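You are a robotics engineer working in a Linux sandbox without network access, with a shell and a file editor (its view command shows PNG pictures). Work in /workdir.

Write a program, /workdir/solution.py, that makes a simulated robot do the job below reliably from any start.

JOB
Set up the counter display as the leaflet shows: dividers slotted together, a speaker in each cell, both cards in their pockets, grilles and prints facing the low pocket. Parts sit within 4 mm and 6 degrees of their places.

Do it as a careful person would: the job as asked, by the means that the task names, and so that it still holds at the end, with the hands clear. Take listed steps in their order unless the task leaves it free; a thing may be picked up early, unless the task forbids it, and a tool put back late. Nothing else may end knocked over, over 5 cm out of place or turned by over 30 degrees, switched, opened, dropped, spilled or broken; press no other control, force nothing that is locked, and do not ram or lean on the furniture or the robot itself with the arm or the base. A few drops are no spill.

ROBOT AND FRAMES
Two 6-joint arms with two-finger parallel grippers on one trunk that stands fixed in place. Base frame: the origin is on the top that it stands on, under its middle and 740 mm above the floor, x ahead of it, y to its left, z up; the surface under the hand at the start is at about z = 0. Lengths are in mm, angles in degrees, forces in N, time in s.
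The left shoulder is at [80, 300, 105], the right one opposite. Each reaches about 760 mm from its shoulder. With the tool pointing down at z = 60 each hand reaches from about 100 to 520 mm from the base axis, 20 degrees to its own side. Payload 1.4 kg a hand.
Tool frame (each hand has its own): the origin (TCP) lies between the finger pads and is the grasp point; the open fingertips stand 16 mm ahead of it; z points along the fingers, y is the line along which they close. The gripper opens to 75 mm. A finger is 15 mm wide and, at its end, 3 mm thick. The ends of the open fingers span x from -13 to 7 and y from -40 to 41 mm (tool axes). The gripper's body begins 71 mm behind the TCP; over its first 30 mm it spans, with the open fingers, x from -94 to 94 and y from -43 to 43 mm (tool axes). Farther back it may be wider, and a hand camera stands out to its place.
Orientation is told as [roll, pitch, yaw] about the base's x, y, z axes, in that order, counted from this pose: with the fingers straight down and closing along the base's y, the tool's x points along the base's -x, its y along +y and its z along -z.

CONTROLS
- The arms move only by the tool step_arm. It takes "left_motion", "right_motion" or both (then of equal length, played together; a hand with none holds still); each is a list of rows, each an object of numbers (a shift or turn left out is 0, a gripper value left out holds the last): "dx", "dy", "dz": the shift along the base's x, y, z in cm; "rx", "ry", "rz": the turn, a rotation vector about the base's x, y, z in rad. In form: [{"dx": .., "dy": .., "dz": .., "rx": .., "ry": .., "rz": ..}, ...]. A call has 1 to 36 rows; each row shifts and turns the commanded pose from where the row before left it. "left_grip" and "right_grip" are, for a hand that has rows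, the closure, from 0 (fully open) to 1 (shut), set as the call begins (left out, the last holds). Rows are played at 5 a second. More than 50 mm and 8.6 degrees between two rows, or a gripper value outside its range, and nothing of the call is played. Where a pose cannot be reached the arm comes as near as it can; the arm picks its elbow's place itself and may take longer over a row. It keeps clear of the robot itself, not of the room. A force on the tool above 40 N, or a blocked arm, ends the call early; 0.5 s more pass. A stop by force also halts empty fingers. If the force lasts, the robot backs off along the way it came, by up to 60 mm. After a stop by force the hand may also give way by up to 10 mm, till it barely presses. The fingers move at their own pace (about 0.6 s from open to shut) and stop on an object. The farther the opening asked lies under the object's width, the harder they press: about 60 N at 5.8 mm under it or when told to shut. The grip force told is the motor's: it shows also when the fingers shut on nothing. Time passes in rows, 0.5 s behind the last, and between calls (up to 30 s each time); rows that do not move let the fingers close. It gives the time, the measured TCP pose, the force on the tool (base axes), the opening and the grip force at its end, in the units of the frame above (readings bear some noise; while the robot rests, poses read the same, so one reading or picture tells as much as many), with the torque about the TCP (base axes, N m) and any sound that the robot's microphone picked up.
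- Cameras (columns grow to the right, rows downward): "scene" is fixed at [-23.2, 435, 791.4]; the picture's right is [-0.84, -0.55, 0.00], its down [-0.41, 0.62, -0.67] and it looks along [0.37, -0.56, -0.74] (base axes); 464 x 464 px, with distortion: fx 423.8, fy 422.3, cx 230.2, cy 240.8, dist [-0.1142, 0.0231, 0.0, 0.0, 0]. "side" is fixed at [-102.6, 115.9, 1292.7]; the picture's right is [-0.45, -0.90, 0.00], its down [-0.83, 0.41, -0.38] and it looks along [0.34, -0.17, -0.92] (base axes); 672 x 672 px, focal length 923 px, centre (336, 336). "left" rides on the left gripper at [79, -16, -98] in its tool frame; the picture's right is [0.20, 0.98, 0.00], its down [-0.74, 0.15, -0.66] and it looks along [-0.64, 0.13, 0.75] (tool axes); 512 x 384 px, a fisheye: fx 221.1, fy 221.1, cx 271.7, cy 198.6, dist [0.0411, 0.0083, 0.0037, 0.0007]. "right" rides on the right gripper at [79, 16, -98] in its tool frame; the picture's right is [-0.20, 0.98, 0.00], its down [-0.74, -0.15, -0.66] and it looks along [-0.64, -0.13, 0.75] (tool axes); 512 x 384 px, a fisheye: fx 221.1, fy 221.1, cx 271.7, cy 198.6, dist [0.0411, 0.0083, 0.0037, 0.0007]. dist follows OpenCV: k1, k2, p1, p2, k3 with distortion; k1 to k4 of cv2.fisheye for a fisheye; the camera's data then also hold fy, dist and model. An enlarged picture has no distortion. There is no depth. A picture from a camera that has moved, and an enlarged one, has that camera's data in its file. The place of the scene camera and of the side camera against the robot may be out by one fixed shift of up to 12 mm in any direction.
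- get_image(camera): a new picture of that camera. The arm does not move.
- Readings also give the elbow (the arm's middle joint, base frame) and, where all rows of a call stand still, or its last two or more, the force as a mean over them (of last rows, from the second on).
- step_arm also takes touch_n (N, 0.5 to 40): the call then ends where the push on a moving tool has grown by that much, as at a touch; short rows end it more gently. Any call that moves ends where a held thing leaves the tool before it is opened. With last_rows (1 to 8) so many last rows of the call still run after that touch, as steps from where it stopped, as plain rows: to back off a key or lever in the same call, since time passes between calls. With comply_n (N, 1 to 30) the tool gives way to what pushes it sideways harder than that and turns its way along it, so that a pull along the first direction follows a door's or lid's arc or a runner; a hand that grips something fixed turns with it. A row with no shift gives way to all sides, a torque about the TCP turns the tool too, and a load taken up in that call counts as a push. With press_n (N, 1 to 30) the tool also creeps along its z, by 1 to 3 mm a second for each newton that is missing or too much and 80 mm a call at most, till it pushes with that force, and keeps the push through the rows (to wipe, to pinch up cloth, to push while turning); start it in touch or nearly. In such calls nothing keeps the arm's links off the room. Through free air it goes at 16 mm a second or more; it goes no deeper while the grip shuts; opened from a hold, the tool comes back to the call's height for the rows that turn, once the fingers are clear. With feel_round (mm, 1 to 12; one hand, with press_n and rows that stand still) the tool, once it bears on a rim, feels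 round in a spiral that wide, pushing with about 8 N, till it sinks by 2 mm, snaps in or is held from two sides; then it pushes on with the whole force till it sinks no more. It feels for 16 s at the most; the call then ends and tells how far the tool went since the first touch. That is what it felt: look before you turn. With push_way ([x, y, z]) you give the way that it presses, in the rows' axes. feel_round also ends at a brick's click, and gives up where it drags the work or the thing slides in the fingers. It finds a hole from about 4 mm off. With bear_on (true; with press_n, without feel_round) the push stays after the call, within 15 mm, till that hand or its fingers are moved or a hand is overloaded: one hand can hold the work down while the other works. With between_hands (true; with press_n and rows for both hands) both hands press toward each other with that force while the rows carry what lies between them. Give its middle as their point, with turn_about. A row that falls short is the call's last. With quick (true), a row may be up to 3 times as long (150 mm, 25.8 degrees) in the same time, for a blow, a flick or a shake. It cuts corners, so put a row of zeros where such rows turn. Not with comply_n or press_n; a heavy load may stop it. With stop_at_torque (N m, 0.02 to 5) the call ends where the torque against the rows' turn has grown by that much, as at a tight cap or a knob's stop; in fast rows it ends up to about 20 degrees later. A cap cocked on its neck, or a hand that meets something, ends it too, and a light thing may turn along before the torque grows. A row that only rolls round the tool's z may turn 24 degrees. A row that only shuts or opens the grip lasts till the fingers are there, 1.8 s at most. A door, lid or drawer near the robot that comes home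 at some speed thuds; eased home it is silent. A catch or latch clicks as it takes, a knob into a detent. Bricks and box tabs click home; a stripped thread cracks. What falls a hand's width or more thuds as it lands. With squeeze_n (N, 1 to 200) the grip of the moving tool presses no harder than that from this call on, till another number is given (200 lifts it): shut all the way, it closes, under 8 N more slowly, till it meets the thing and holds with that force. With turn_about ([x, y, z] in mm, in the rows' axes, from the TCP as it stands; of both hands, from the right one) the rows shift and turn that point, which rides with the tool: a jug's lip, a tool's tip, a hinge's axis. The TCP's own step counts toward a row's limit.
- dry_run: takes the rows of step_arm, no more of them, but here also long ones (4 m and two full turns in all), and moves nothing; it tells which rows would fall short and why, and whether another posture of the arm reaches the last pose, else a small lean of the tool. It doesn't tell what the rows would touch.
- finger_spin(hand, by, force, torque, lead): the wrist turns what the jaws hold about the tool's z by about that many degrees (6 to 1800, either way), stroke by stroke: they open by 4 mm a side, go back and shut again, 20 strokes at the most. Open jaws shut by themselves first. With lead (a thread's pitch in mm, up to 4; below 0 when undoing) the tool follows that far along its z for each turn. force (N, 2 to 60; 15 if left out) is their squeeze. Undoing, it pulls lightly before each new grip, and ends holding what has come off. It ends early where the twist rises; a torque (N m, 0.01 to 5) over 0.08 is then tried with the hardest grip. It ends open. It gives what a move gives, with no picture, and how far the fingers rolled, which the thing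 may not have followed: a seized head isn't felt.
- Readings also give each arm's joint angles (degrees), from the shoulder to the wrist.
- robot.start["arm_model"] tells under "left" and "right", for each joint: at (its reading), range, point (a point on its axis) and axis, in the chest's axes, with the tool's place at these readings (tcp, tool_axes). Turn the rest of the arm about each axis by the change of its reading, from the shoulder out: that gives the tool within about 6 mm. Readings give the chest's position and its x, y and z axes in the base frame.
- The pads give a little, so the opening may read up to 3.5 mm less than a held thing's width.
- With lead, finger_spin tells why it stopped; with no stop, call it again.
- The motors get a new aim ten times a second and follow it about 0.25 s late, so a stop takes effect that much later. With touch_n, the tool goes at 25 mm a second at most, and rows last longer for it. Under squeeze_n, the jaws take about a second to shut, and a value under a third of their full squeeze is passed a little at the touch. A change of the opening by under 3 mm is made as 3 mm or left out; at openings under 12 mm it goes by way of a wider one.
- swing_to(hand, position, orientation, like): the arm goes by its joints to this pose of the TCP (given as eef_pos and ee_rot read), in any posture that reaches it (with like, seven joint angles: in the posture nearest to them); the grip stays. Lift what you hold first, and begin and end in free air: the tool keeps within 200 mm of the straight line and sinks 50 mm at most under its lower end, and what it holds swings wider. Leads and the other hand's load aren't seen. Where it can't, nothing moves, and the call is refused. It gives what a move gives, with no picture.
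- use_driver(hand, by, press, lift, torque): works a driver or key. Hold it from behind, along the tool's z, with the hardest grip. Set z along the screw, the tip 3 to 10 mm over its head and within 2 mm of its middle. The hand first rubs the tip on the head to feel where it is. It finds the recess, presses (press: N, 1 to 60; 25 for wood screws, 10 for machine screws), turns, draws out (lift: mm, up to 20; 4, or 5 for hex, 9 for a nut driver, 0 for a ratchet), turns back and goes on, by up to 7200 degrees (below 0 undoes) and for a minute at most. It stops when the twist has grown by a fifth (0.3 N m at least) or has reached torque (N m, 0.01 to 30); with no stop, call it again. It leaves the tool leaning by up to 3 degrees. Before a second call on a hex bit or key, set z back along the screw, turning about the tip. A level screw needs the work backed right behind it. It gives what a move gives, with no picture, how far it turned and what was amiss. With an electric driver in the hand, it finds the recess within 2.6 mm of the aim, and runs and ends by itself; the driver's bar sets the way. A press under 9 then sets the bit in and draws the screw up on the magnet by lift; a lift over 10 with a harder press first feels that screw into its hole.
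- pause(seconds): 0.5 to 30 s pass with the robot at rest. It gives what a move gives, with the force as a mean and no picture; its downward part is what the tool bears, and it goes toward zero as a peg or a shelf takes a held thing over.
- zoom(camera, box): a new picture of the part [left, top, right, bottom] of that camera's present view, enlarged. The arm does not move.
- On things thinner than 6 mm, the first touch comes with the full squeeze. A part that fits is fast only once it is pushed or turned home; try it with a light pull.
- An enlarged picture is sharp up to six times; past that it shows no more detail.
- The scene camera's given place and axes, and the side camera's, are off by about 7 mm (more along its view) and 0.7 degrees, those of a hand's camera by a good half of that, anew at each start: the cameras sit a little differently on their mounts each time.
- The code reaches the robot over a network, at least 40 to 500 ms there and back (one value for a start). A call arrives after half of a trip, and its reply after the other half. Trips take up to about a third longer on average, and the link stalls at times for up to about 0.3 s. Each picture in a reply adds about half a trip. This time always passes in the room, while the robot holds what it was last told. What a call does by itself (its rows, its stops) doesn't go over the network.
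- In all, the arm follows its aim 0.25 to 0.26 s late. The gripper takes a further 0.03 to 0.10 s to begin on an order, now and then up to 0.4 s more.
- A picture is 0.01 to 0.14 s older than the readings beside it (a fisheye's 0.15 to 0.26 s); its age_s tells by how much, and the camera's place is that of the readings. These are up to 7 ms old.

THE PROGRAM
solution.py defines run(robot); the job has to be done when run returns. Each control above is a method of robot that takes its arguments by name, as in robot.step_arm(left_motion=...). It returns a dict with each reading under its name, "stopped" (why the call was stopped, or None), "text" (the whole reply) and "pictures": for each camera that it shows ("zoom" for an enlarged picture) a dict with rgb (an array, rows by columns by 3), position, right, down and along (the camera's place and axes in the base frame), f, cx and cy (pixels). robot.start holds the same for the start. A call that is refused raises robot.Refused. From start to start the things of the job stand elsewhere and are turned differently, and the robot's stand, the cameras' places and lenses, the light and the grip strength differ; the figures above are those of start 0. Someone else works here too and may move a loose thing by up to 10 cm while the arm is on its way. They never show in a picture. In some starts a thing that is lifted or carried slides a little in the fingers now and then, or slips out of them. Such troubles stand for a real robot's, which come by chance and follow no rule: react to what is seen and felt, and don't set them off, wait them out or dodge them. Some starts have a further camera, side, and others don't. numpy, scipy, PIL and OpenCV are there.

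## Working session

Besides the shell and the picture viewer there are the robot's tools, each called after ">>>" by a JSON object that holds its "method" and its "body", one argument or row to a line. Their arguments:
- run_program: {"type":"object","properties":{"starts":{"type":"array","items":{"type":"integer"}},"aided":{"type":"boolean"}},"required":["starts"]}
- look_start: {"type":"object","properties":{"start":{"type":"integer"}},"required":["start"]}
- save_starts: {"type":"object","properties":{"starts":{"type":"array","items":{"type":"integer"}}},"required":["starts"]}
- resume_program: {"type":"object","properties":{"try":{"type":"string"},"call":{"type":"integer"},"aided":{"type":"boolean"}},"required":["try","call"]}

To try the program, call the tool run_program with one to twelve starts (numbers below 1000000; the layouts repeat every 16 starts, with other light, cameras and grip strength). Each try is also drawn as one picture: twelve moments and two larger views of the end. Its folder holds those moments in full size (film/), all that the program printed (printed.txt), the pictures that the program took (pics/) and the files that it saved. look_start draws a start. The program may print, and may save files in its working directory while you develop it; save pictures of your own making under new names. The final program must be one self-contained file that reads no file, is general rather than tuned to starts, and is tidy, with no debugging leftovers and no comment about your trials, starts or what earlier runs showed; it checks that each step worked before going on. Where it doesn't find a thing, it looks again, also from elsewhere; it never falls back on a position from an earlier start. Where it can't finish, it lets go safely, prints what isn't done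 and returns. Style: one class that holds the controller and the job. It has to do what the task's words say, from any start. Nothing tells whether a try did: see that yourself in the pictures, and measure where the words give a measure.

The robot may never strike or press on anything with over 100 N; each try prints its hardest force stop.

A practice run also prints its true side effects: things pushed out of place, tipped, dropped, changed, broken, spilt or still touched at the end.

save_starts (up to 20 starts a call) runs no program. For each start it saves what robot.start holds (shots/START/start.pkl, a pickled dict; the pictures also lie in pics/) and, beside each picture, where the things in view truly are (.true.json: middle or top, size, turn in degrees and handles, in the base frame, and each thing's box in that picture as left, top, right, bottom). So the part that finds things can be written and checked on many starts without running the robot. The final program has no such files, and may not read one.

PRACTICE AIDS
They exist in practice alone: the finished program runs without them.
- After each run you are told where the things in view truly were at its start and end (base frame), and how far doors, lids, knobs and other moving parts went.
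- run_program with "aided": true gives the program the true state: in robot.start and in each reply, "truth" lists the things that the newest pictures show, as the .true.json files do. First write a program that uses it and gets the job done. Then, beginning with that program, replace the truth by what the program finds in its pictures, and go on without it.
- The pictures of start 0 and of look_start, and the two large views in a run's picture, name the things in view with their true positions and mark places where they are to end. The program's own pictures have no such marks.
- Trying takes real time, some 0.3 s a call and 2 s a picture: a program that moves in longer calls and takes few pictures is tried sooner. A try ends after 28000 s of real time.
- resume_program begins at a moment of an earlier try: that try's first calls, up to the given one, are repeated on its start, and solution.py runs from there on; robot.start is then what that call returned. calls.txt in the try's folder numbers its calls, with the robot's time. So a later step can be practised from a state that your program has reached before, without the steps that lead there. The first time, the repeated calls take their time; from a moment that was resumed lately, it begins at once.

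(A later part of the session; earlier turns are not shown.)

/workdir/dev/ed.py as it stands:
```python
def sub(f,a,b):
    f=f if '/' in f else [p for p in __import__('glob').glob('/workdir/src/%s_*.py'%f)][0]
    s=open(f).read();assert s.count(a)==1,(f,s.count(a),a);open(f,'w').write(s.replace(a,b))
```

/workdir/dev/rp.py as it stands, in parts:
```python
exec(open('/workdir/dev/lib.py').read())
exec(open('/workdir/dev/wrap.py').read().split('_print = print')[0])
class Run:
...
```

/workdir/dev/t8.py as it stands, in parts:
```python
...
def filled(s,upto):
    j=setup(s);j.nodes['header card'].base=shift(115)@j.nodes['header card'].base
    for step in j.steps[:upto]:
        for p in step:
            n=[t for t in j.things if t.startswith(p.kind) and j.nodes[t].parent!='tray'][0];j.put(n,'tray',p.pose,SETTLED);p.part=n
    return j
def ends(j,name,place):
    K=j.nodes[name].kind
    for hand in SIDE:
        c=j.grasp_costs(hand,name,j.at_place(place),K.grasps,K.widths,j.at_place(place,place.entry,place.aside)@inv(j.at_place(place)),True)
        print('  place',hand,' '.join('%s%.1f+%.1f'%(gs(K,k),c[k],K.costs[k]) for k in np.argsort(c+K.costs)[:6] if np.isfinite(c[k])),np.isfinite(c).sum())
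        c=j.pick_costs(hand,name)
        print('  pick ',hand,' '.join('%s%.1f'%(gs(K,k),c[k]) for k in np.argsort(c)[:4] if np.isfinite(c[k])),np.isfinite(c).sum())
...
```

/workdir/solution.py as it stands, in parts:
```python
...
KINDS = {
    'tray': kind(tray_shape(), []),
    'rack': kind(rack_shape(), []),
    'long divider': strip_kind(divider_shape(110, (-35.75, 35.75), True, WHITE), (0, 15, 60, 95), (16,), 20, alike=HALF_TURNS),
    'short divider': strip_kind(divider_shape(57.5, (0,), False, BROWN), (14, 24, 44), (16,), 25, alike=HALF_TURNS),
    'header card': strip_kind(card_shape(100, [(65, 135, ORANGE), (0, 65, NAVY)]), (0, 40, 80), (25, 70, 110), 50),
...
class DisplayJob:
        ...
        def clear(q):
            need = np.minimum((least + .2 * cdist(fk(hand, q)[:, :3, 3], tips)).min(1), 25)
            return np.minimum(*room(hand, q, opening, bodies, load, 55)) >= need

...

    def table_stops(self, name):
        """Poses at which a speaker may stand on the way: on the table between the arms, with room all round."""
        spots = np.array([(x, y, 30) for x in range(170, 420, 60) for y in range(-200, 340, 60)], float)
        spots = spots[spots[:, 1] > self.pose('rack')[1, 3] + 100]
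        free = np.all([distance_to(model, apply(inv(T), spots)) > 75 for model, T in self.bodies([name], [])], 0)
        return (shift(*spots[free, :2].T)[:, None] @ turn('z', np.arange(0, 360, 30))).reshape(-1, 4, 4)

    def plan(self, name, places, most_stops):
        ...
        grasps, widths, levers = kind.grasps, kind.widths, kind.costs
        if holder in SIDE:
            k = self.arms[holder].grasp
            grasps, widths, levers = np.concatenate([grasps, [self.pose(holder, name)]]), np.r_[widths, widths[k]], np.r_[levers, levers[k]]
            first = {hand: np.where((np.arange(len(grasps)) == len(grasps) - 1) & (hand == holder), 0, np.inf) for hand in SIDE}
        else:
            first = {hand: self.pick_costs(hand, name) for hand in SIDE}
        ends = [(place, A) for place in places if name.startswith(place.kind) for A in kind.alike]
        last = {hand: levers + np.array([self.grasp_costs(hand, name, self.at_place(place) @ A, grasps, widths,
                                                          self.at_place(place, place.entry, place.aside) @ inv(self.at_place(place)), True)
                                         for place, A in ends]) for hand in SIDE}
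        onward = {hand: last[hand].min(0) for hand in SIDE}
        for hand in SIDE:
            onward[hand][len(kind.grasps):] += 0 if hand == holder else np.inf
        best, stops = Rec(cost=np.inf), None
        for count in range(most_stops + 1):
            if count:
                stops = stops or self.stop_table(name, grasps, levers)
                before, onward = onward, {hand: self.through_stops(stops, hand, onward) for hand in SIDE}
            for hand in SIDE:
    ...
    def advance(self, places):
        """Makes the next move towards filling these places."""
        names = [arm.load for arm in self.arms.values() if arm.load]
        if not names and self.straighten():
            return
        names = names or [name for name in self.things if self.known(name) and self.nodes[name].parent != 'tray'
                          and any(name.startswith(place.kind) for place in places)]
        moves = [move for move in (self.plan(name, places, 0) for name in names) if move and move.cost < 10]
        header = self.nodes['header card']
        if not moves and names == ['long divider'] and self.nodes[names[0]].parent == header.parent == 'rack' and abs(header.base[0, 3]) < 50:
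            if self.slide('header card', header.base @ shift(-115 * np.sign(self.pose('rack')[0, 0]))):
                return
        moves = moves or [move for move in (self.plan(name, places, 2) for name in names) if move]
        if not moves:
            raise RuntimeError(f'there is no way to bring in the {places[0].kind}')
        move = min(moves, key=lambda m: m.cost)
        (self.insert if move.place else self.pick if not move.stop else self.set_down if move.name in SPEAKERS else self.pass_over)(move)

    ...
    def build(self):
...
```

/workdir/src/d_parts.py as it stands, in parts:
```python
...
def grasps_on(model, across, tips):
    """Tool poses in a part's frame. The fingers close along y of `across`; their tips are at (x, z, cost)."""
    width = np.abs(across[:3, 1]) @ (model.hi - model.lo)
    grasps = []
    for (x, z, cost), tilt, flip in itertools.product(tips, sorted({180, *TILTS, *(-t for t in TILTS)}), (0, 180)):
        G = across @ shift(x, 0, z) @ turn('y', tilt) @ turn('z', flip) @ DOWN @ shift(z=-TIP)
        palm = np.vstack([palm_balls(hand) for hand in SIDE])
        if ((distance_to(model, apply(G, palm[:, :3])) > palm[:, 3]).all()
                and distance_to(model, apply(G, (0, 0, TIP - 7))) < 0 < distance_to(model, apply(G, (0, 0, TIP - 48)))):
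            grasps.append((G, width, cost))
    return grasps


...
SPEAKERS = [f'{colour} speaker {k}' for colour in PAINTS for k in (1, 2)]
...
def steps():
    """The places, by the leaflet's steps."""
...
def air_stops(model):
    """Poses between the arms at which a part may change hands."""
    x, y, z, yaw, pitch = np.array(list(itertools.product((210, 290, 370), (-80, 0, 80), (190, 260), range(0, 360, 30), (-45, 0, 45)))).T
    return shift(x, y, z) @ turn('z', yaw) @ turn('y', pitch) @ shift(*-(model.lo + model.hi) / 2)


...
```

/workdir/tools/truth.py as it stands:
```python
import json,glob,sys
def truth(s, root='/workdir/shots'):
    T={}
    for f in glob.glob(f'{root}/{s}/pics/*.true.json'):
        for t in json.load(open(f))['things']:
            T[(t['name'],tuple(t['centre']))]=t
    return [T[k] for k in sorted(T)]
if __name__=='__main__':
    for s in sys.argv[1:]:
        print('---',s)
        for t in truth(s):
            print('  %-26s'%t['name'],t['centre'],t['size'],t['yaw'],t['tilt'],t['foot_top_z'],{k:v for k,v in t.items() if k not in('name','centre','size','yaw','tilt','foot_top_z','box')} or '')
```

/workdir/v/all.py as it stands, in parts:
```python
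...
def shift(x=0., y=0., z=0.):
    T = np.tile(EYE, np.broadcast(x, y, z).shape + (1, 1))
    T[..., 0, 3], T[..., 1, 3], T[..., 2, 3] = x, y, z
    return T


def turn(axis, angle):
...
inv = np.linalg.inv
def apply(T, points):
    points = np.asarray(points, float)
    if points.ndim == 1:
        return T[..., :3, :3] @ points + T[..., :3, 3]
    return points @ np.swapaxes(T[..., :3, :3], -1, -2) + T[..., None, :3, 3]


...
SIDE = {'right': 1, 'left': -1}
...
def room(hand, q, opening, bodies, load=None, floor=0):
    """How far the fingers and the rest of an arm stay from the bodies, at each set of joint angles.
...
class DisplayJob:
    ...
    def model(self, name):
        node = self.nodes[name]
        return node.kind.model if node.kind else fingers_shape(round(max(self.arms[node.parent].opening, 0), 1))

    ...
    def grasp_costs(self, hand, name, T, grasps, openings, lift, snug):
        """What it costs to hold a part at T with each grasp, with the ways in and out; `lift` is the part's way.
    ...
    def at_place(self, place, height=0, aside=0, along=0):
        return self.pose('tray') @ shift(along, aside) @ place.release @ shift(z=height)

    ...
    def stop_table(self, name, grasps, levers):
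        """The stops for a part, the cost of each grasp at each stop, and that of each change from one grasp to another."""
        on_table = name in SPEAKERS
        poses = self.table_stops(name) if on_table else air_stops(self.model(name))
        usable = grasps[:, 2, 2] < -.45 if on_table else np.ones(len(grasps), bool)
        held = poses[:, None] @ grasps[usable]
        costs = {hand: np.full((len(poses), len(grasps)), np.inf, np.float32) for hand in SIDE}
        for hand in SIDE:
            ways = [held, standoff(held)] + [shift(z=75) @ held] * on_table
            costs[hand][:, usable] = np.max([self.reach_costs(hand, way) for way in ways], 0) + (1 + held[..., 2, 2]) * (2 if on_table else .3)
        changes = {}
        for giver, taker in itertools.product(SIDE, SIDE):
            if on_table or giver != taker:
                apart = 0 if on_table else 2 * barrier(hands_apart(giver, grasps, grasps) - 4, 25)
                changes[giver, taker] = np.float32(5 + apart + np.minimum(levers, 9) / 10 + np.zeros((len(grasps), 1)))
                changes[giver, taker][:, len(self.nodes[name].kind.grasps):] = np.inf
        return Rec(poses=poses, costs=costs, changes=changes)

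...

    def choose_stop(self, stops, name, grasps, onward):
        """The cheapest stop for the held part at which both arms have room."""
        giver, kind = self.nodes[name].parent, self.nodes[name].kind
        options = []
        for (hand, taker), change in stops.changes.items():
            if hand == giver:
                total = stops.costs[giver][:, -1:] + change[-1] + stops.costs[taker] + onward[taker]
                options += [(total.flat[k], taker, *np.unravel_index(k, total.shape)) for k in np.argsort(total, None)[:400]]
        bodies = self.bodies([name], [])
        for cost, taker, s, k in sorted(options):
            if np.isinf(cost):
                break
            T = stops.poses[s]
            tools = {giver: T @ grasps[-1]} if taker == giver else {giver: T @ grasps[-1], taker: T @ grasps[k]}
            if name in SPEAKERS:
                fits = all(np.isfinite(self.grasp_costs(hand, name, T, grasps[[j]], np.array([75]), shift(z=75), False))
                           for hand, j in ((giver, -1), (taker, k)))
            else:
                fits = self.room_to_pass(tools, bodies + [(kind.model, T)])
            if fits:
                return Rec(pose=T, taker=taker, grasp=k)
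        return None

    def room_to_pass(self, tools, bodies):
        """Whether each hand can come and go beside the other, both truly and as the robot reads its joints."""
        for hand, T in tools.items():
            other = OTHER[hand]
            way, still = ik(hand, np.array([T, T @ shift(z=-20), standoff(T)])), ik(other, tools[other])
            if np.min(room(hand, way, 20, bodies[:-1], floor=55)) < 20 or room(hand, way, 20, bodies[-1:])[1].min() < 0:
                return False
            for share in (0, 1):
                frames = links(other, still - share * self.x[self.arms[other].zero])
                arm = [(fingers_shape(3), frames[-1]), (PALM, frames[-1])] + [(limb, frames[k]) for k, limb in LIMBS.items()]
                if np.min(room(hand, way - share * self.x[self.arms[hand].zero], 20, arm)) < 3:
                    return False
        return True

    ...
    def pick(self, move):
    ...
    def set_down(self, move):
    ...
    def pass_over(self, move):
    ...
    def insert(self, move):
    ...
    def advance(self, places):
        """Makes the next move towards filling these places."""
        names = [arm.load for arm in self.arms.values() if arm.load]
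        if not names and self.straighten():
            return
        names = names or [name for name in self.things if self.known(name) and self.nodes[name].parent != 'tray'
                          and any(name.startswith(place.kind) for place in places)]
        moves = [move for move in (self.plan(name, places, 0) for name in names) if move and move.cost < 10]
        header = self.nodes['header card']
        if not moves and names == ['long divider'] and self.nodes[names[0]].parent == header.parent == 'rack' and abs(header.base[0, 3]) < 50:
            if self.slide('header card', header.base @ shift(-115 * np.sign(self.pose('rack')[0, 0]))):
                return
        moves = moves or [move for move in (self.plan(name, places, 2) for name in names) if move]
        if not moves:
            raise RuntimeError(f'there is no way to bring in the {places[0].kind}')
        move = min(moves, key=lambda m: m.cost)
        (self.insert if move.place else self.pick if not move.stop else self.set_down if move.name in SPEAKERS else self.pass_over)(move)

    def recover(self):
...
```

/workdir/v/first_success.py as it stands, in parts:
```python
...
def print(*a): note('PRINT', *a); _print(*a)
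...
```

```bash
cd /workdir; cat dev/t1.py dev/t8.py dev/t9.py dev/t10.py dev/lib.py dev/make.py dev/wrap.py dev/ed.py dev/ev.py dev/lg.sh
```

```text
exec(open('/workdir/dev/lib.py').read())
from truth import truth
def setup(s):
    S=pickle.load(open('/workdir/shots/%d/start.pkl'%s,'rb'));j=DisplayJob(Rec(start=S));n={}
    tt=truth(s)+[t for t in truth(s+16) if t['name'] not in [u['name'] for u in truth(s)]] if s<16 else truth(s)
    for t in tt:
        T=shift(*t['centre'][:2])@turn('z',t['yaw']);nm=t['name']
        if nm=='blue display tray': j.put('tray',None,T,ANYWHERE)
        if nm=='header card': j.put('rack',None,T@shift(0,-48,0),ANYWHERE)
        if nm.startswith('small') and nm.endswith('speaker'):
            k=nm[6:];n[k]=n.get(k,0)+1
            if n[k]<3: j.put('%s %d'%(k,n[k]),None,T,ANYWHERE)
    return j
if __name__=='__main__':
  for s in map(int,sys.argv[1:]):
    j=setup(s);t0=time.time();out=[]
    if not j.known('rack'): print(s,'no rack');continue
    j.nodes['header card'].base=shift(115)@j.nodes['header card'].base
    for step in j.steps:
        while any(p.part is None for p in step):
            todo=[p for p in step if p.part is None]
            names=[n for n in j.things if j.known(n) and j.nodes[n].parent!='tray' and any(n.startswith(p.kind) for p in todo)]
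            ms=[m for m in (j.plan(n,todo,0) for n in names) if m and m.cost<10] or [m for m in (j.plan(n,todo,2) for n in names) if m]
            if not ms: out.append('FAIL '+todo[0].kind);todo[0].part='x';continue
            m=min(ms,key=lambda m:m.cost);name=m.name;K=j.nodes[name].kind;o=name[:3]+'%.0f:'%m.cost;hand,k=m.hand,m.grasp
            for _ in range(4):
                G=K.grasps[k];tip=apply(G,(0,0,TIP));o+='%s(%d,%d,t%d)'%(hand[0].upper(),round(tip[0]),round(tip[2]),round(np.degrees(np.arccos(-G[2,2]))))
                j.put(name,hand,inv(G),GRIPPED);j.arms[hand].grasp=k;m=j.plan(name,todo,2)
                if not m: o+='FAIL';todo[0].part='x';j.put(name,'tray',todo[0].pose,SETTLED);break
                if m.place: j.put(name,'tray',m.place.pose,SETTLED);m.place.part=name;break
                hand,k=m.stop.taker,m.stop.grasp
            out.append(o)
    print(s,'%.0fs'%(time.time()-t0),j.lost(),' '.join(out),flush=True)
exec(open('/workdir/dev/t1.py').read().split("if __name__")[0])
def gs(K,k):
    G=K.grasps[k];tip=apply(G,(0,0,TIP));return '(%d,%d,t%d%s)'%(round(tip[0]),round(tip[2]),round(np.degrees(np.arctan2(-G[0,2],-G[2,2]))),'f' if G[1,1]<0 else '')
def filled(s,upto):
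    j=setup(s);j.nodes['header card'].base=shift(115)@j.nodes['header card'].base
    for step in j.steps[:upto]:
        for p in step:
            n=[t for t in j.things if t.startswith(p.kind) and j.nodes[t].parent!='tray'][0];j.put(n,'tray',p.pose,SETTLED);p.part=n
    return j
def ends(j,name,place):
    K=j.nodes[name].kind
    for hand in SIDE:
        c=j.grasp_costs(hand,name,j.at_place(place),K.grasps,K.widths,j.at_place(place,place.entry,place.aside)@inv(j.at_place(place)),True)
        print('  place',hand,' '.join('%s%.1f+%.1f'%(gs(K,k),c[k],K.costs[k]) for k in np.argsort(c+K.costs)[:6] if np.isfinite(c[k])),np.isfinite(c).sum())
        c=j.pick_costs(hand,name)
        print('  pick ',hand,' '.join('%s%.1f'%(gs(K,k),c[k]) for k in np.argsort(c)[:4] if np.isfinite(c[k])),np.isfinite(c).sum())
if __name__=='__main__':
  for s in (0,2,7,8,11,13):
    j=filled(s,4);print(s);ends(j,'header card',j.steps[4][0])
  j=filled(5,5);print(5);ends(j,'price card',j.steps[5][0])
exec(open('/workdir/dev/t8.py').read().split("if __name__=='__main__':\n  for s in (0,2")[0])
j=filled(0,4);name='header card';K=j.nodes[name].kind;st=j.stop_table(name,K.grasps,K.costs)
pc=j.pick_costs('right',name);p=j.steps[4][0]
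lc=K.costs+j.grasp_costs('left',name,j.at_place(p),K.grasps,K.widths,j.at_place(p,p.entry,p.aside)@inv(j.at_place(p)),True)
I=np.flatnonzero(np.isfinite(pc));Jx=np.flatnonzero(np.isfinite(lc));print([gs(K,k) for k in Jx],lc[Jx])
for i in I:
    print(gs(K,i),'%.1f'%pc[i],' '.join('%4.1f/%4.1f'%(st.changes['right','left'][i,k]-5,(st.costs['right'][:,i]+st.costs['left'][:,k]).min()) for k in Jx))
exec(open('/workdir/dev/t8.py').read().split("if __name__=='__main__':\n  for s in (0,2")[0])
def why(j,name,T,lift,openings,top=5):
    K=j.nodes[name].kind;B=j.bodies([name],[]);N=[t for t in j.things if t!=name and j.known(t)]+['trunk']
    for hand in SIDE:
        held=T@K.grasps;P=np.array([held,standoff(held),lift@held]);mg=j.margin(hand,ik(hand,P));out=[]
        for k in np.flatnonzero(mg.min(0)>-3):
            q=ik(hand,P[:,k]);f,r=room(hand,q,openings[k],B);w=[np.min(room(hand,q,openings[k],[b],floor=-99)[1]) for b in B]
            out.append((min(f.min()+2,r.min(),mg[:,k].min()),hand,gs(K,k),'joint',mg[:,k].round(),'fing',f.round(1),'rest',r.round(),'own' if np.ptp(w)<.01 else N[np.argmin(w)]))
        for o in sorted(out,key=lambda o:-o[0])[:top]: print(*o[1:])
def why_place(j,name,p): why(j,name,j.at_place(p),j.at_place(p,p.entry,p.aside)@inv(j.at_place(p)),j.nodes[name].kind.widths)
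if __name__=='__main__':
    j=filled(5,5);why_place(j,'price card',j.steps[5][0])
    print();j=filled(12,4);p=j.steps[3][2];why_place(j,p.part,p)
    j=setup(12)
    for n in SPEAKERS[4:]: print(n);why(j,n,j.pose(n),shift(z=75),np.minimum(KINDS['blue speaker'].widths+17,75),2)
import re,sys,pickle,glob,time,copy,json
sys.path.insert(0,'/workdir/tools')
exec(compile(''.join(open(_f).read() for _f in sorted(glob.glob('/workdir/src/*.py'))),'/workdir/v/all.py','exec'))
open('/workdir/v/all.py','w').write(''.join(open(_f).read() for _f in sorted(glob.glob('/workdir/src/*.py'))))
from mont import montage,bright
np.set_printoptions(precision=2,suppress=True,linewidth=170)
def overlay(v,model,T,others=(),k=2,im=None,col=(0,0,255),rad=20):
    e=outline(v,model,T,list(others))
    if im is None: im=cv2.resize(bright(v.image[:,:,::-1],.6),None,fx=k,fy=k,interpolation=cv2.INTER_CUBIC)
    if not len(e.pixels): return im
    o,m=candidates(v,e,3);ok=(m*(np.abs(o)<.8+.15*e.scale[:,None])).max(1)>.06
    for p,s,g in zip(e.pixels,e.strong,ok): cv2.circle(im,tuple((((p+.5)*k-.5)*16).astype(int)),rad,((0,255,0) if g else col) if s else (255,255,0),-1,cv2.LINE_AA,4)
    return im
def plots(panels,W=1500,H=170,out='/workdir/v/a.png'):
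    ims=[]
    for P in panels:
        im=np.full((H,W,3),255,np.uint8);lo=min(np.min(y) for y in P);hi=max(np.max(y) for y in P)+1e-6
        st=10**np.floor(np.log10((hi-lo)/2));st*=5 if (hi-lo)/st>12 else 1
        Y=lambda y:(H-8-(np.asarray(y)-lo)/(hi-lo)*(H-16))
        for g in np.arange(np.ceil(lo/st)*st,hi,st): cv2.line(im,(0,int(Y(g))),(W,int(Y(g))),(215,215,215));cv2.putText(im,'%g'%round(g,4),(0,int(Y(g))),0,.4,(0,0,0))
        for y,c in zip(P,[(0,0,0),(255,0,0),(0,0,255),(0,160,0),(200,0,200)]):
            p=np.c_[np.linspace(35,W-5,len(y)),Y(y)].astype(np.int32);cv2.polylines(im,[p],False,c,1,cv2.LINE_AA)
            for a in p: cv2.circle(im,tuple(int(b) for b in a),2,c,-1)
        im[-1]=0;ims.append(im)
    cv2.imwrite(out,np.vstack(ims))
import glob,sys
s=''.join(open(f).read() for f in sorted(glob.glob('/workdir/src/*.py')))
if sys.argv[1:]: s+=open('/workdir/dev/%s.py'%sys.argv[1]).read()
if sys.argv[2:]: s=s.replace('RESUME = None','RESUME = (%r, %s)'%(glob.glob('/workdir/runs/%s*'%sys.argv[2])[0]+'/log.pkl',sys.argv[3]))
compile(s,'solution.py','exec');open('/workdir/solution.py','w').write(s)


# ---- development wrapper
import pickle, copy, time, traceback
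RESUME = None
np.set_printoptions(precision=2, suppress=True, linewidth=170)
class Spy:
    def __init__(s, robot): s.r, s.start, s.n, s.calls, s.last, s.truth = robot, robot.start, 0, [], robot.start, {}
    def __getattr__(s, k):
        f = getattr(s.r, k)
        if isinstance(f, type): return f
        def call(**a):
            s.n += 1; r = f(**a)
            if 'clock' in r: s.last = r
            s.calls.append((s.n, k, a, {x: y for x, y in r.items() if x != 'pictures'}, {c: {x: y for x, y in p.items() if x != 'rgb'} for c, p in r.get('pictures', {}).items()}))
            return r
        return call
def snapshot(j):
    return copy.deepcopy(dict(x=j.x, P=np.float64(j.P), arms=j.arms, steps=j.steps, nodes={k: {a: b for a, b in vars(n).items() if a != 'kind'} for k, n in j.nodes.items()}))
def restore(j, s):
    s = copy.deepcopy(s); j.x, j.P, j.arms, j.steps = s['x'], np.float64(s['P']), s['arms'], s['steps']
    for k, n in s['nodes'].items(): vars(j.nodes[k]).update(n)
def short(n): return ''.join(w[:3] for w in n.replace(' speaker', '').replace(' divider', '').replace(' card', '').split())
LOG = []
def note(*a): LOG.append(' '.join(str(x) for x in a))
_fit = fit
FITS = []
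def fit(*a, **k):
    f = _fit(*a, **k); FITS.append(f); return f
class Dev(DisplayJob):
    looks, stages, line = [], {}, []
    def advance(s, *a):
        s.stages[s.robot.n] = snapshot(s); note('#%d STAGE' % s.robot.n); return super().advance(*a)
    def recover(s, *a):
        s.stages[s.robot.n] = snapshot(s); note('#%d RECOVER' % s.robot.n); return super().recover(*a)
    def look(s, camera, names, *a, **k):
        snap = snapshot(s); s.line = []; t = time.process_time()
        try: return super().look(camera, names, *a, **k)
        finally:
            s.looks.append((s.robot.n, camera, list(names), snap)); note('#%d look' % s.robot.n, camera, ' '.join(s.line), '%.1fs' % (time.process_time() - t))
    def track(s, view, name, *a, **k):
        FITS.clear(); s.sur = 0; r = super().track(view, name, *a, **k)
        if r is not None: s.line.append('%s%s:%s/%d%s' % ('' if r else '!', short(name), ','.join('%.0f.%.0f' % (100 * f.share, 9.99 * f.paint - .5) for f in FITS if f), FITS[0].count, '(%.0f)' % s.sur if s.sur > 12 else ''))
        return r
    def surprise(s, *a):
        r = super().surprise(*a); s.sur = max(getattr(s, 'sur', 0), r); return r
    def hunt(s, view, name, *a, **k):
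        FITS.clear(); r = super().hunt(view, name, *a, **k)
        if r or any(f and f.share > .55 for f in FITS): s.line.append('%s%s:%s' % ('+' if r else '?', short(name), ','.join('%.0f.%.0f' % (100 * f.share, 9.99 * f.paint - .5) for f in FITS if f)))
        return r
    def follow(s, hand, path, *a, **k):
        m = super().follow(hand, path, *a, **k)
        note('#%d' % s.robot.n, hand[0], 'to', s.pose(hand)[:3, 3].round(0), 'miss', m[:3].round(1), '%.1f' % norm(m[3:]), 'F', np.round(s.robot.last[hand + '_wrist_force']), '' if k.get('free', True) else 'contact'); return m
    def report(s, a):
        note('   feet', *(('x %.1f' % a[:, 0].mean(), 'y %.1f %.1f' % (a[:2, 1].mean(), a[2:, 1].mean()), 'z %.1f..%.1f' % (a[:, 2].min(), a[:, 2].max())) if a.ndim > 1 else ('final', a)))
    def grip(s, hand, opening, *a, **k):
        super().grip(hand, opening, *a, **k); note('#%d' % s.robot.n, hand[0], 'grip', round(opening, 1), '->', s.arms[hand].opening, s.robot.last[hand + '_grasp_force'])
    def plan(s, name, *a, **k):
        t = time.process_time(); m = super().plan(name, *a, **k)
        note('plan', name, m and ('%.1f' % m.cost, m.hand, int(m.grasp), 'place' if m.place else 'stop' if m.stop else 'pick'), '%.1fs' % (time.process_time() - t)); return m
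_print = print
def print(*a): note('PRINT', *a); _print(*a)
def run(robot):
    spy = Spy(robot); t = time.time()
    if RESUME:
        old = pickle.load(open(RESUME[0], 'rb')); spy.start = old['start']; spy.n = RESUME[1]
    j = Dev(spy)
    try:
        if RESUME: restore(j, old['stages'][RESUME[1]])
        else: j.prepare()
        j.build()
    except Exception: note(traceback.format_exc()); _print(traceback.format_exc()[-600:])
    finally:
        start = {k: v for k, v in spy.start.items() if k != 'pictures'}; start['pictures'] = {c: dict(p, rgb=np.zeros(p['rgb'].shape[:2] + (0,))) for c, p in spy.start['pictures'].items()}
        note('end: calls', spy.n, 'clock', spy.last['clock'], 'real %.0f' % (time.time() - t), 'zero', *(j.x[a.zero] for a in j.arms.values()))
        pickle.dump(dict(start=start, calls=spy.calls, looks=j.looks, stages=j.stages, end=snapshot(j)), open('log.pkl', 'wb')); open('log.txt', 'w').write('\n'.join(LOG) + '\n')
def sub(f,a,b):
    f=f if '/' in f else [p for p in __import__('glob').glob('/workdir/src/%s_*.py'%f)][0]
    s=open(f).read();assert s.count(a)==1,(f,s.count(a),a);open(f,'w').write(s.replace(a,b))
# short summary of runs: ev.py TAG
import sys,glob,re
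for d in sorted(glob.glob('/workdir/runs/%s*'%sys.argv[1])):
    try: L=open(d+'/log.txt').read().split('\n')
    except Exception: print(d,'no log');continue
    n=0;out=[];fin=0;wig=0
    for l in L:
        m=re.match(r'#(\d+)',l)
        if m: n=int(m[1])
        if l.startswith('PRINT'): out.append('%d:%s'%(n,l[6:].replace('the ','').replace('where it should be','').replace('speaker ','')[:70]))
        if re.match(r'\w*(Error|Refused)',l): out.append('CRASH '+l[:150])
        fin+='feet final' in l
    print(d.split('/')[-1],'placed',fin,re.sub(r' zero.*','',L[-2]),'|',' | '.join(out))
#!/bin/bash
# lg.sh TAG FROM TO [width]: compact log between call numbers
f=$(ls -d /workdir/runs/$1* | head -1)/log.txt
awk -v a=${2:-0} -v b=${3:-99999} '/^#[0-9]/{n=substr($1,2)+0} n>=a&&n<=b' $f | sed -E 's/ \?[a-z0-9]+:[0-9.,-]+//g; s/\[ +/[/g; s/ +/ /g; s/\. / /g; s/\.\]/]/g; s/ [0-9.]+s$//' | cut -c1-${4:-170}
```

View /workdir/start0/pics/000_side.png

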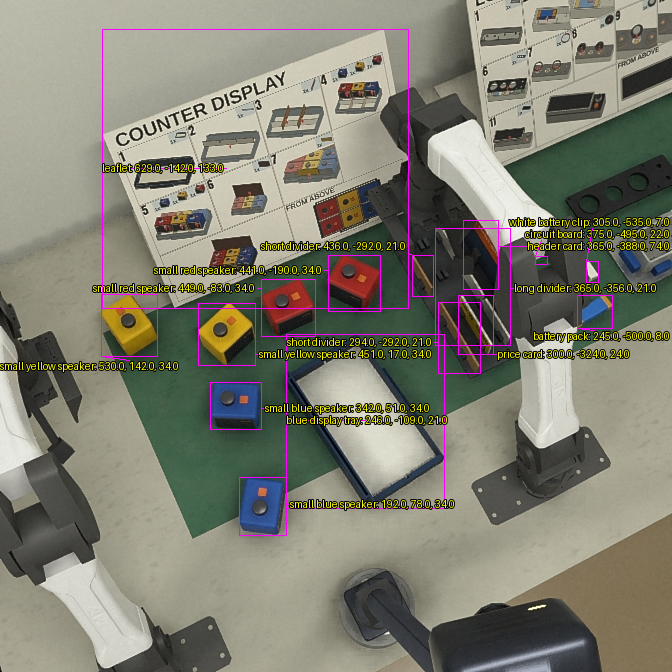

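```bash
cd /workdir; export OMP_NUM_THREADS=1; python3 dev/t9.py; ls runs runs/016*
```

```text
['(-80,70,t-30)', '(-40,110,t-40)', '(0,110,t-50)', '(0,110,t-40)', '(0,110,t-30)', '(0,110,t-30f)', '(0,110,t-20f)', '(40,110,t-30)', '(40,110,t-20f)', '(80,110,t-30)', '(80,110,t-20f)'] [11.81 20.49  0.96  0.6   1.64  1.9   1.46  1.17  1.15  2.83  2.76]
(-80,110,t10f) 0.2  inf/ 2.8  inf/ inf  inf/ inf  inf/ inf  inf/ 0.8  inf/ inf  inf/16.7  inf/ 0.3  inf/16.3  inf/ 0.3  inf/ inf
(-80,110,t20f) 0.1  inf/ 9.6  inf/ inf  inf/ inf  inf/ inf  inf/ 1.6  inf/ inf  inf/ inf  inf/ 0.7  inf/ inf  inf/ 0.7  inf/ 0.5
(-80,110,t30f) 0.3  inf/ inf  inf/ inf  inf/ 2.1  inf/ inf  inf/ inf  inf/ inf  inf/ inf  inf/ inf  inf/ inf  inf/ inf  inf/ 0.5
(-40,110,t10f) 0.3  inf/11.7  inf/ inf  inf/ inf  inf/ inf  inf/ 3.6  inf/ inf  inf/ inf  inf/ 2.8  inf/ inf  inf/ 2.8  inf/ inf
(-40,110,t20f) 0.1  inf/ inf  inf/ inf  inf/ inf  inf/ inf  inf/ inf  inf/ inf  inf/ inf  inf/ inf  inf/ inf  inf/ inf  inf/ 0.5
(-40,110,t30f) 0.3  inf/ inf  inf/ inf  inf/ 2.2  inf/ inf  inf/ inf  inf/ inf  inf/ inf  inf/ inf  inf/ inf  inf/ inf  inf/ 1.1
(0,110,t10f) 0.7  inf/ inf  inf/ inf  inf/ inf  inf/ inf  inf/ inf  inf/ inf  inf/ inf  inf/ inf  inf/ inf  inf/ inf  inf/ 0.6
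(0,110,t20f) 0.1  inf/ inf  inf/ inf  inf/ inf  inf/ inf  inf/ inf  inf/ inf  inf/ inf  inf/ inf  inf/ inf  inf/ inf  inf/ 0.5
(0,110,t30f) 0.3  inf/ inf  inf/ inf  inf/ 3.3  inf/ inf  inf/ inf  inf/ inf  inf/ inf  inf/ inf  inf/ inf  inf/ inf  inf/ 3.1
(0,110,t40f) 5.0  2.6/ 0.7  inf/ 0.1  inf/ 0.2  inf/ 0.1  inf/ inf  inf/ inf  inf/ inf  inf/ inf  inf/ inf  inf/ inf  inf/ inf
(40,110,t10f) 3.4  inf/ inf  inf/ inf  inf/ inf  inf/ inf  inf/ inf  inf/ inf  inf/ inf  inf/ inf  inf/ inf  inf/ inf  inf/ 0.4
(40,110,t20f) 0.2  2.1/ inf  inf/ inf  inf/ inf  inf/ inf  inf/ inf  inf/ inf  inf/ inf  inf/ inf  inf/ inf  inf/ inf  inf/ 0.5
(40,110,t30f) 0.3  0.3/ inf 13.3/ inf  inf/ inf  inf/ inf  inf/ inf  inf/ inf  inf/ inf  inf/ inf  inf/ inf  inf/ inf  inf/ inf
(40,110,t40f) 5.0  0.3/ 0.7  0.1/ 0.1  6.7/ 0.2  inf/ 0.1  inf/ inf  inf/ inf  inf/ inf  inf/ inf  inf/ inf  inf/ inf  inf/ inf
(80,110,t20f) 6.3  0.3/ inf  0.2/ inf  7.8/ inf  inf/ inf  inf/ inf  inf/ inf  inf/ inf  inf/ inf  inf/ inf  inf/ inf  inf/ 0.5
runs:
002_start9
004_start9
005_start9
006_start3
007_start0
008_start0
009_start0
010_start0
011_start1
011_start3
012_start1
013_start1
014_start1
015_start1
016_start1

runs/016_start1:
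calls.txt
film
film.png
log.pkl
log.txt
pics
printed.txt
solution.py
```

```bash
cd /workdir; export OMP_NUM_THREADS=1; cat > /tmp/e.py <<'EOF'
import sys;sys.path.insert(0,'/workdir/dev')
from ed import sub
sub('d','''> palm[:, 3]).all()''','''> palm[:, 3] - 4).all()''')
sub('d','''    x, y, z, yaw, pitch = np.array(list(itertools.product((210, 290, 370), (-80, 0, 80), (190, 260), range(0, 360, 30), (-45, 0, 45)))).T
    return shift(x, y, z) @ turn('z', yaw) @ turn('y', pitch) @ shift(*-(model.lo + model.hi) / 2)
''','''    x, y, z, yaw, pitch, roll = np.random.default_rng(0).uniform((200, -90, 150, 0, -40, -50), (370, 90, 260, 360, 40, 50), (1200, 6)).T
    poses = shift(x, y, z) @ turn('z', yaw) @ turn('x', roll) @ turn('y', pitch) @ shift(*-(model.lo + model.hi) / 2)
    return poses[apply(poses, model.points[::10])[..., 2].min(1) > 100]
''')
sub('g','''            for hand in SIDE:
                total = first[hand] + onward[hand]
                k = total.argmin()
                if total[k] < best.cost:
                    move = Rec(cost=total[k], name=name, hand=hand, grasp=k, place=None, stop=None)
                    if holder in SIDE and count:
                        move.stop = self.choose_stop(stops, name, grasps, before)
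                    elif holder in SIDE:
                        move.place, move.flip = ends[last[hand][:, k].argmin()]
                    if holder not in SIDE or move.stop or move.place:
                        best = move
''','''            options = sorted((cost, hand, k) for hand in SIDE for k, cost in enumerate(first[hand] + onward[hand]) if cost < best.cost)
            for cost, hand, k in options[:8]:
                stop = self.choose_stop(stops, name, hand, k, before) if count else None
                if stop or not count:
                    place, flip = ends[last[hand][:, k].argmin()]
                    best = Rec(cost=cost, name=name, hand=hand, grasp=k, place=place, flip=flip, stop=stop)
                    break
''')
sub('g','return Rec(poses=poses, costs=costs, changes=changes)','return Rec(poses=poses, grasps=grasps, costs=costs, changes=changes)')
sub('g','''    def choose_stop(self, stops, name, grasps, onward):
        """The cheapest stop for the held part at which both arms have room."""
        giver, kind = self.nodes[name].parent, self.nodes[name].kind
        options = []
        for (hand, taker), change in stops.changes.items():
            if hand == giver:
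                total = stops.costs[giver][:, -1:] + change[-1] + stops.costs[taker] + onward[taker]
                options += [(total.flat[k], taker, *np.unravel_index(k, total.shape)) for k in np.argsort(total, None)[:400]]
''','''    def choose_stop(self, stops, name, giver, given, onward):
        """The cheapest stop, for a part in the giver's grasp number `given`, at which both arms have room."""
        grasps, options = stops.grasps, []
        for (hand, taker), change in stops.changes.items():
            if hand == giver:
                total = stops.costs[giver][:, [given]] + change[given] + stops.costs[taker] + onward[taker]
                options += [(total.flat[k], taker, *np.unravel_index(k, total.shape)) for k in np.argsort(total, None)[:200]]
''')
sub('g','''            tools = {giver: T @ grasps[-1]} if taker == giver else {giver: T @ grasps[-1], taker: T @ grasps[k]}
''','')
sub('g','for hand, j in ((giver, -1), (taker, k)))','for hand, j in ((giver, given), (taker, k)))')
sub('g','fits = self.room_to_pass(tools, bodies + [(kind.model, T)])','fits = self.room_to_pass({giver: T @ grasps[given], taker: T @ grasps[k]}, bodies + [(self.model(name), T)])')
sub('g','bodies[-1:])[1].min() < 0:','bodies[-1:])[1].min() < -7:')
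sub('h','''        (self.insert if move.place else self.pick if not move.stop else self.set_down if move.name in SPEAKERS else self.pass_over)(move)
''','''        if not self.arms[move.hand].load:
            self.pick(move)
        elif not move.stop:
            self.insert(move)
        elif move.name in SPEAKERS:
            self.set_down(move)
        else:
            self.pass_over(move)
''')
sub('/workdir/dev/t1.py',"if m.place: j.put","if not m.stop: j.put")
sub('/workdir/dev/t1.py',"hand,k=m.stop.taker,m.stop.grasp","hand,k=m.stop.taker,m.stop.grasp;o+='>%.0f'%m.cost")
sub('/workdir/dev/wrap.py',"'place' if m.place else 'stop' if m.stop else 'pick'","'stop' if m.stop else 'direct'")
EOF
python3 /tmp/e.py; (python3 dev/t1.py 0 2 5 7 > /tmp/a.txt &  python3 dev/t1.py 8 11 12 13 > /tmp/b.txt; wait); cat /tmp/a.txt /tmp/b.txt
```

```text
0 20s [] lon1:R(-15,16,t0) sho0:R(-14,16,t0) sho0:R(-14,16,t10) blu1:R(0,40,t10) red1:R(0,31,t10) yel1:L(0,44,t30) red1:R(0,40,t20) yel3:L(0,44,t40) blu6:L(0,31,t0)>6R(0,44,t10) hea17:R(40,110,t30)>17L(-80,70,t30) pri11:R(32,27,t0)>11L(-32,12,t90)>5R(0,27,t10)
2 17s [] lon1:R(-15,16,t0) sho0:R(-14,16,t0) sho0:R(-14,16,t10) red1:L(0,40,t10) yel1:L(0,40,t0) blu2:L(0,40,t10) red6:R(0,31,t10)>6R(0,31,t0) blu6:R(0,31,t10)>6R(0,31,t0) yel6:R(0,31,t20)>6R(0,40,t0) hea12:R(-40,110,t20)>11L(-80,25,t60)>6R(40,110,t20) pri1:R(0,27,t10)
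5 10s [] lon1:R(-15,16,t0) sho0:R(-14,16,t0) sho0:R(-14,16,t10) red0:R(0,31,t0) yel1:L(0,44,t20) blu1:L(0,44,t30) red1:R(0,44,t20) yel1:L(0,44,t20) blu1:L(0,44,t30) hea0:R(0,110,t20) pri1:R(0,27,t10)
7 12s [] lon1:R(-15,16,t0) sho0:R(-14,16,t0) sho0:R(-14,16,t10) red0:L(0,40,t10) blu1:R(0,40,t20) yel1:L(0,44,t30) red1:R(0,40,t10) yel2:L(0,44,t20) blu6:L(0,31,t20)>6R(0,40,t10) hea7:R(40,110,t30)>7L(-40,110,t50) pri0:R(0,27,t0)
8 20s [] lon1:R(-15,16,t0) sho0:R(-14,16,t0) sho0:R(-14,16,t10) blu0:R(0,31,t0) red0:R(0,40,t10) yel2:R(0,44,t30) yel1:R(0,40,t30) red3:R(0,40,t0) blu3:L(0,44,t40) hea16:R(40,110,t30)>16L(-80,70,t30) pri11:R(-32,27,t0)>11L(32,12,t90)>5R(0,27,t20)
11 15s [] lon3:R(-15,16,t10) sho0:R(-14,16,t0) sho1:L(14,16,t30) yel0:L(0,40,t0) blu0:L(0,40,t0) red0:L(0,40,t10) yel1:L(0,40,t10) blu1:L(0,44,t10) red1:L(0,44,t20) hea11:R(-80,110,t20)>11L(80,25,t60)>5R(0,110,t20) pri1:L(0,27,t30)
12 10s [] lon0:R(0,16,t10) sho0:R(-14,16,t0) sho1:R(-14,16,t10) red0:R(0,40,t0) yel0:R(0,40,t10) blu1:R(0,40,t0) yel1:R(0,44,t20) red1:R(0,44,t30) FAIL blue speaker hea1:R(-40,110,t30) pri1:R(-32,27,t10)
13 10s [] lon1:R(-15,16,t0) sho0:R(-14,16,t0) sho0:R(-14,16,t10) red0:L(0,31,t0) blu0:R(0,40,t10) yel1:L(0,44,t20) red0:R(0,31,t0) yel2:R(0,44,t30) blu6:L(0,31,t20)>6R(0,40,t10) hea4:R(-80,110,t30) pri0:R(0,27,t0)
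```

```bash
cd /workdir; export OMP_NUM_THREADS=1; cat > dev/t11.py <<'EOF'
exec(open('/workdir/dev/t8.py').read().split("if __name__=='__main__':\n  for s in (0,2")[0])
def cost(j,name,p):
    K=j.nodes[name].kind
    return min((K.costs+j.grasp_costs(hand,name,j.at_place(p),K.grasps,K.widths,j.at_place(p,p.entry,p.aside)@inv(j.at_place(p)),True)).min() for hand in SIDE)
for s in range(16):
    o=[]
    for row in (2,3):
        a=filled(s,row);b=filled(s,row+1)
        for p in b.steps[row]: o.append('%5.1f/%5.1f'%(cost(a,p.part,p),cost(b,p.part,p)))
    print(s,*o)
EOF
python3 dev/t11.py
```

```text
0   0.3/  0.3   0.3/  0.3   0.4/  0.4   0.4/  0.7   0.4/  0.7   0.4/  0.9
1   0.3/  0.3   0.3/  0.3   0.4/  0.4   0.4/  0.9   0.4/  0.7   0.4/  0.7
2   0.4/  1.0   0.3/  0.3   0.4/  0.4   0.4/  0.8   0.4/  0.7   0.4/  0.7
3   0.4/  0.4   0.4/  0.4   0.3/  0.3   0.7/  0.9   0.4/  0.8   0.4/  0.7
4   0.4/  0.4   0.3/  0.3   0.4/  0.4   0.4/  0.9   0.4/  0.7   0.4/  0.7
5   0.4/  0.4   0.3/  0.3   0.3/  0.3   0.4/  0.7   0.4/  0.7   0.5/  1.2
6   0.4/  0.4   0.3/  0.3   0.3/  0.3   0.7/  0.9   0.4/  0.7   0.4/  0.7
7   0.3/  0.3   0.3/  0.3   0.3/  0.3   0.4/  0.7   0.4/  0.7   0.4/  0.7
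8   0.3/  0.3   0.3/  0.3   0.4/  0.4   0.4/  0.8   0.4/  0.7   0.4/  0.9
9   0.3/  0.3   0.3/  0.3   0.4/  0.4   0.4/  0.7   0.4/  0.7   0.4/  0.9
10   0.3/  0.3   0.3/  0.3   0.4/  0.4   0.4/  0.9   0.4/  0.7   0.4/  0.7
11   0.4/  0.4   0.3/  0.3   0.4/  0.4   0.4/  0.9   0.4/  0.7   0.4/  0.7
12   0.3/  0.3   0.3/  0.3   0.4/  0.8   0.4/  0.7   0.5/  0.9   3.1/  inf
13   0.3/  0.3   0.3/  0.3   0.3/  0.3   0.4/  0.7   0.4/  0.7   0.4/  0.7
14   0.4/  0.4   0.4/  0.4   0.3/  0.3   0.4/  0.9   0.4/  0.7   0.4/  0.7
15   0.4/  0.4   0.3/  0.3   0.3/  0.3   0.4/  0.9   0.4/  0.7   0.4/  0.7
```

```bash
cd /workdir; export OMP_NUM_THREADS=1; cat > /tmp/e.py <<'EOF'
import sys;sys.path.insert(0,'/workdir/dev')
from ed import sub
sub('g','''    def table_stops(self, name):''','''    def place_costs(self, hand, name, place, grasps, widths):
        T = self.at_place(place)
        return self.grasp_costs(hand, name, T, grasps, widths, self.at_place(place, place.entry, place.aside) @ inv(T), True)

    def awkward(self, place):
        """Whether the arms can barely get at a place; then it has to be filled before its neighbours."""
        kind = KINDS[place.kind]
        return min(self.place_costs(hand, None, place, kind.grasps, kind.widths).min() for hand in SIDE) > 2

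    def table_stops(self, name):''')
sub('g','''        last = {hand: levers + np.array([self.grasp_costs(hand, name, self.at_place(place) @ A, grasps, widths,
                                                          self.at_place(place, place.entry, place.aside) @ inv(self.at_place(place)), True)
                                         for place, A in ends]) for hand in SIDE}
''','''        last = {hand: levers + [self.place_costs(hand, name, place, A @ grasps, widths) for place, A in ends] for hand in SIDE}
''')
sub('h','''        names = names or [name for name in self.things''','''        if not names:
            places = list(filter(self.awkward, places)) or places
        names = names or [name for name in self.things''')
sub('/workdir/dev/t1.py',"            names=[n for","            todo=list(filter(j.awkward,todo)) or todo\n            names=[n for")
sub('/workdir/dev/wrap.py',"RESUME = None\n","RESUME = None\nONLY = None\n")
sub('/workdir/dev/wrap.py',"        j.build()\n","""        for k, step in enumerate(j.steps):
            if ONLY and k not in ONLY: step.clear()
        j.build()
""")
open('/workdir/dev/make.py','w').write('''import glob,sys,os
s=''.join(open(f).read() for f in sorted(glob.glob('/workdir/src/*.py')))
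if sys.argv[1:]: s+=open('/workdir/dev/%s.py'%sys.argv[1]).read()
if sys.argv[2:]: s=s.replace('RESUME = None','RESUME = (%r, %s)'%(glob.glob('/workdir/runs/%s*'%sys.argv[2])[0]+'/log.pkl',sys.argv[3]))
if os.environ.get('ONLY'): s=s.replace('ONLY = None','ONLY = '+os.environ['ONLY'])
compile(s,'solution.py','exec');open('/workdir/solution.py','w').write(s)
''')
EOF
python3 /tmp/e.py; (python3 dev/t1.py 12 1 3 4 6 > /tmp/a.txt &  python3 dev/t1.py 9 10 14 15 > /tmp/b.txt; wait); cat /tmp/a.txt /tmp/b.txt; ONLY='[4,5]' python3 dev/make.py wrap
```

```text
12 13s [] lon0:R(0,16,t10) sho0:R(-14,16,t0) sho1:R(-14,16,t10) red0:R(0,40,t0) yel0:R(0,40,t10) blu1:R(0,40,t0) blu9:L(0,31,t0)>9L(0,44,t40) yel1:R(0,44,t20) red1:R(0,44,t30) hea1:R(-40,110,t30) pri1:R(-32,27,t10)
1 15s [] lon1:R(-15,16,t0) sho0:R(-14,16,t0) sho0:R(-14,16,t10) yel0:R(0,40,t10) blu1:R(0,40,t10) red1:R(0,40,t10) blu1:L(0,40,t20) red1:R(0,31,t0) yel6:L(0,31,t20)>6R(0,40,t0) hea0:R(0,110,t20) pri0:R(0,27,t0)
3 14s [] lon1:R(-15,16,t0) sho0:R(-14,16,t10) sho0:R(-14,16,t10) red0:L(0,40,t10) yel1:L(0,44,t10) blu2:L(0,40,t0) yel0:L(0,31,t0) red1:L(0,44,t20) blu7:R(0,44,t50) hea1:R(0,110,t20) pri1:L(0,27,t30)
4 11s [] lon1:R(-15,16,t0) sho0:R(-14,16,t0) sho0:R(-14,16,t10) red0:R(0,40,t10) blu1:L(0,40,t30) yel3:R(0,44,t30) blu1:R(0,44,t20) red1:R(0,31,t10) yel6:L(0,31,t10)>6R(0,40,t0) hea0:R(0,110,t20) pri0:R(0,27,t0)
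6 12s [] lon1:R(-15,16,t0) sho0:R(-14,16,t0) sho0:R(-14,16,t10) blu1:R(0,44,t20) red1:R(0,31,t10) yel1:R(0,44,t30) yel1:L(0,31,t10) blu3:R(0,44,t30) red6:R(0,31,t10)>6R(0,44,t10) hea0:R(0,110,t20) pri0:R(0,27,t10)
9 16s [] lon3:R(-15,16,t10) sho0:R(-14,16,t10) sho1:L(-14,16,t20) yel0:L(0,40,t0) red0:L(0,40,t0) blu1:L(0,40,t10) yel1:L(0,31,t10) blu1:R(0,44,t30) red3:R(0,40,t20) hea1:R(0,110,t30) pri0:R(0,27,t10)
10 17s [] lon1:R(-15,16,t0) sho0:R(-14,16,t0) sho0:R(-14,16,t10) red1:R(0,40,t10) yel5:L(0,31,t0)>5R(0,40,t0) blu5:L(0,31,t0)>5R(0,40,t10) red1:L(0,40,t20) blu6:R(0,31,t20)>6R(0,31,t0) yel7:L(0,31,t40)>6R(0,44,t10) hea0:R(0,110,t20) pri0:R(0,27,t0)
14 13s [] lon1:R(-15,16,t0) sho0:R(-14,16,t0) sho0:R(-14,16,t10) red1:R(0,40,t10) blu1:R(0,44,t20) yel1:R(0,44,t30) yel1:R(0,40,t10) red1:L(0,44,t20) blu1:L(0,44,t30) hea0:R(0,110,t20) pri0:R(0,27,t0)
15 12s [] lon1:R(-15,16,t0) sho0:R(-14,16,t0) sho0:R(-14,16,t10) red1:R(0,40,t10) yel1:L(0,44,t30) blu2:R(0,44,t30) yel1:L(0,40,t20) blu2:L(0,44,t30) red7:L(0,44,t10) hea0:R(0,110,t20) pri0:R(0,27,t0)
```

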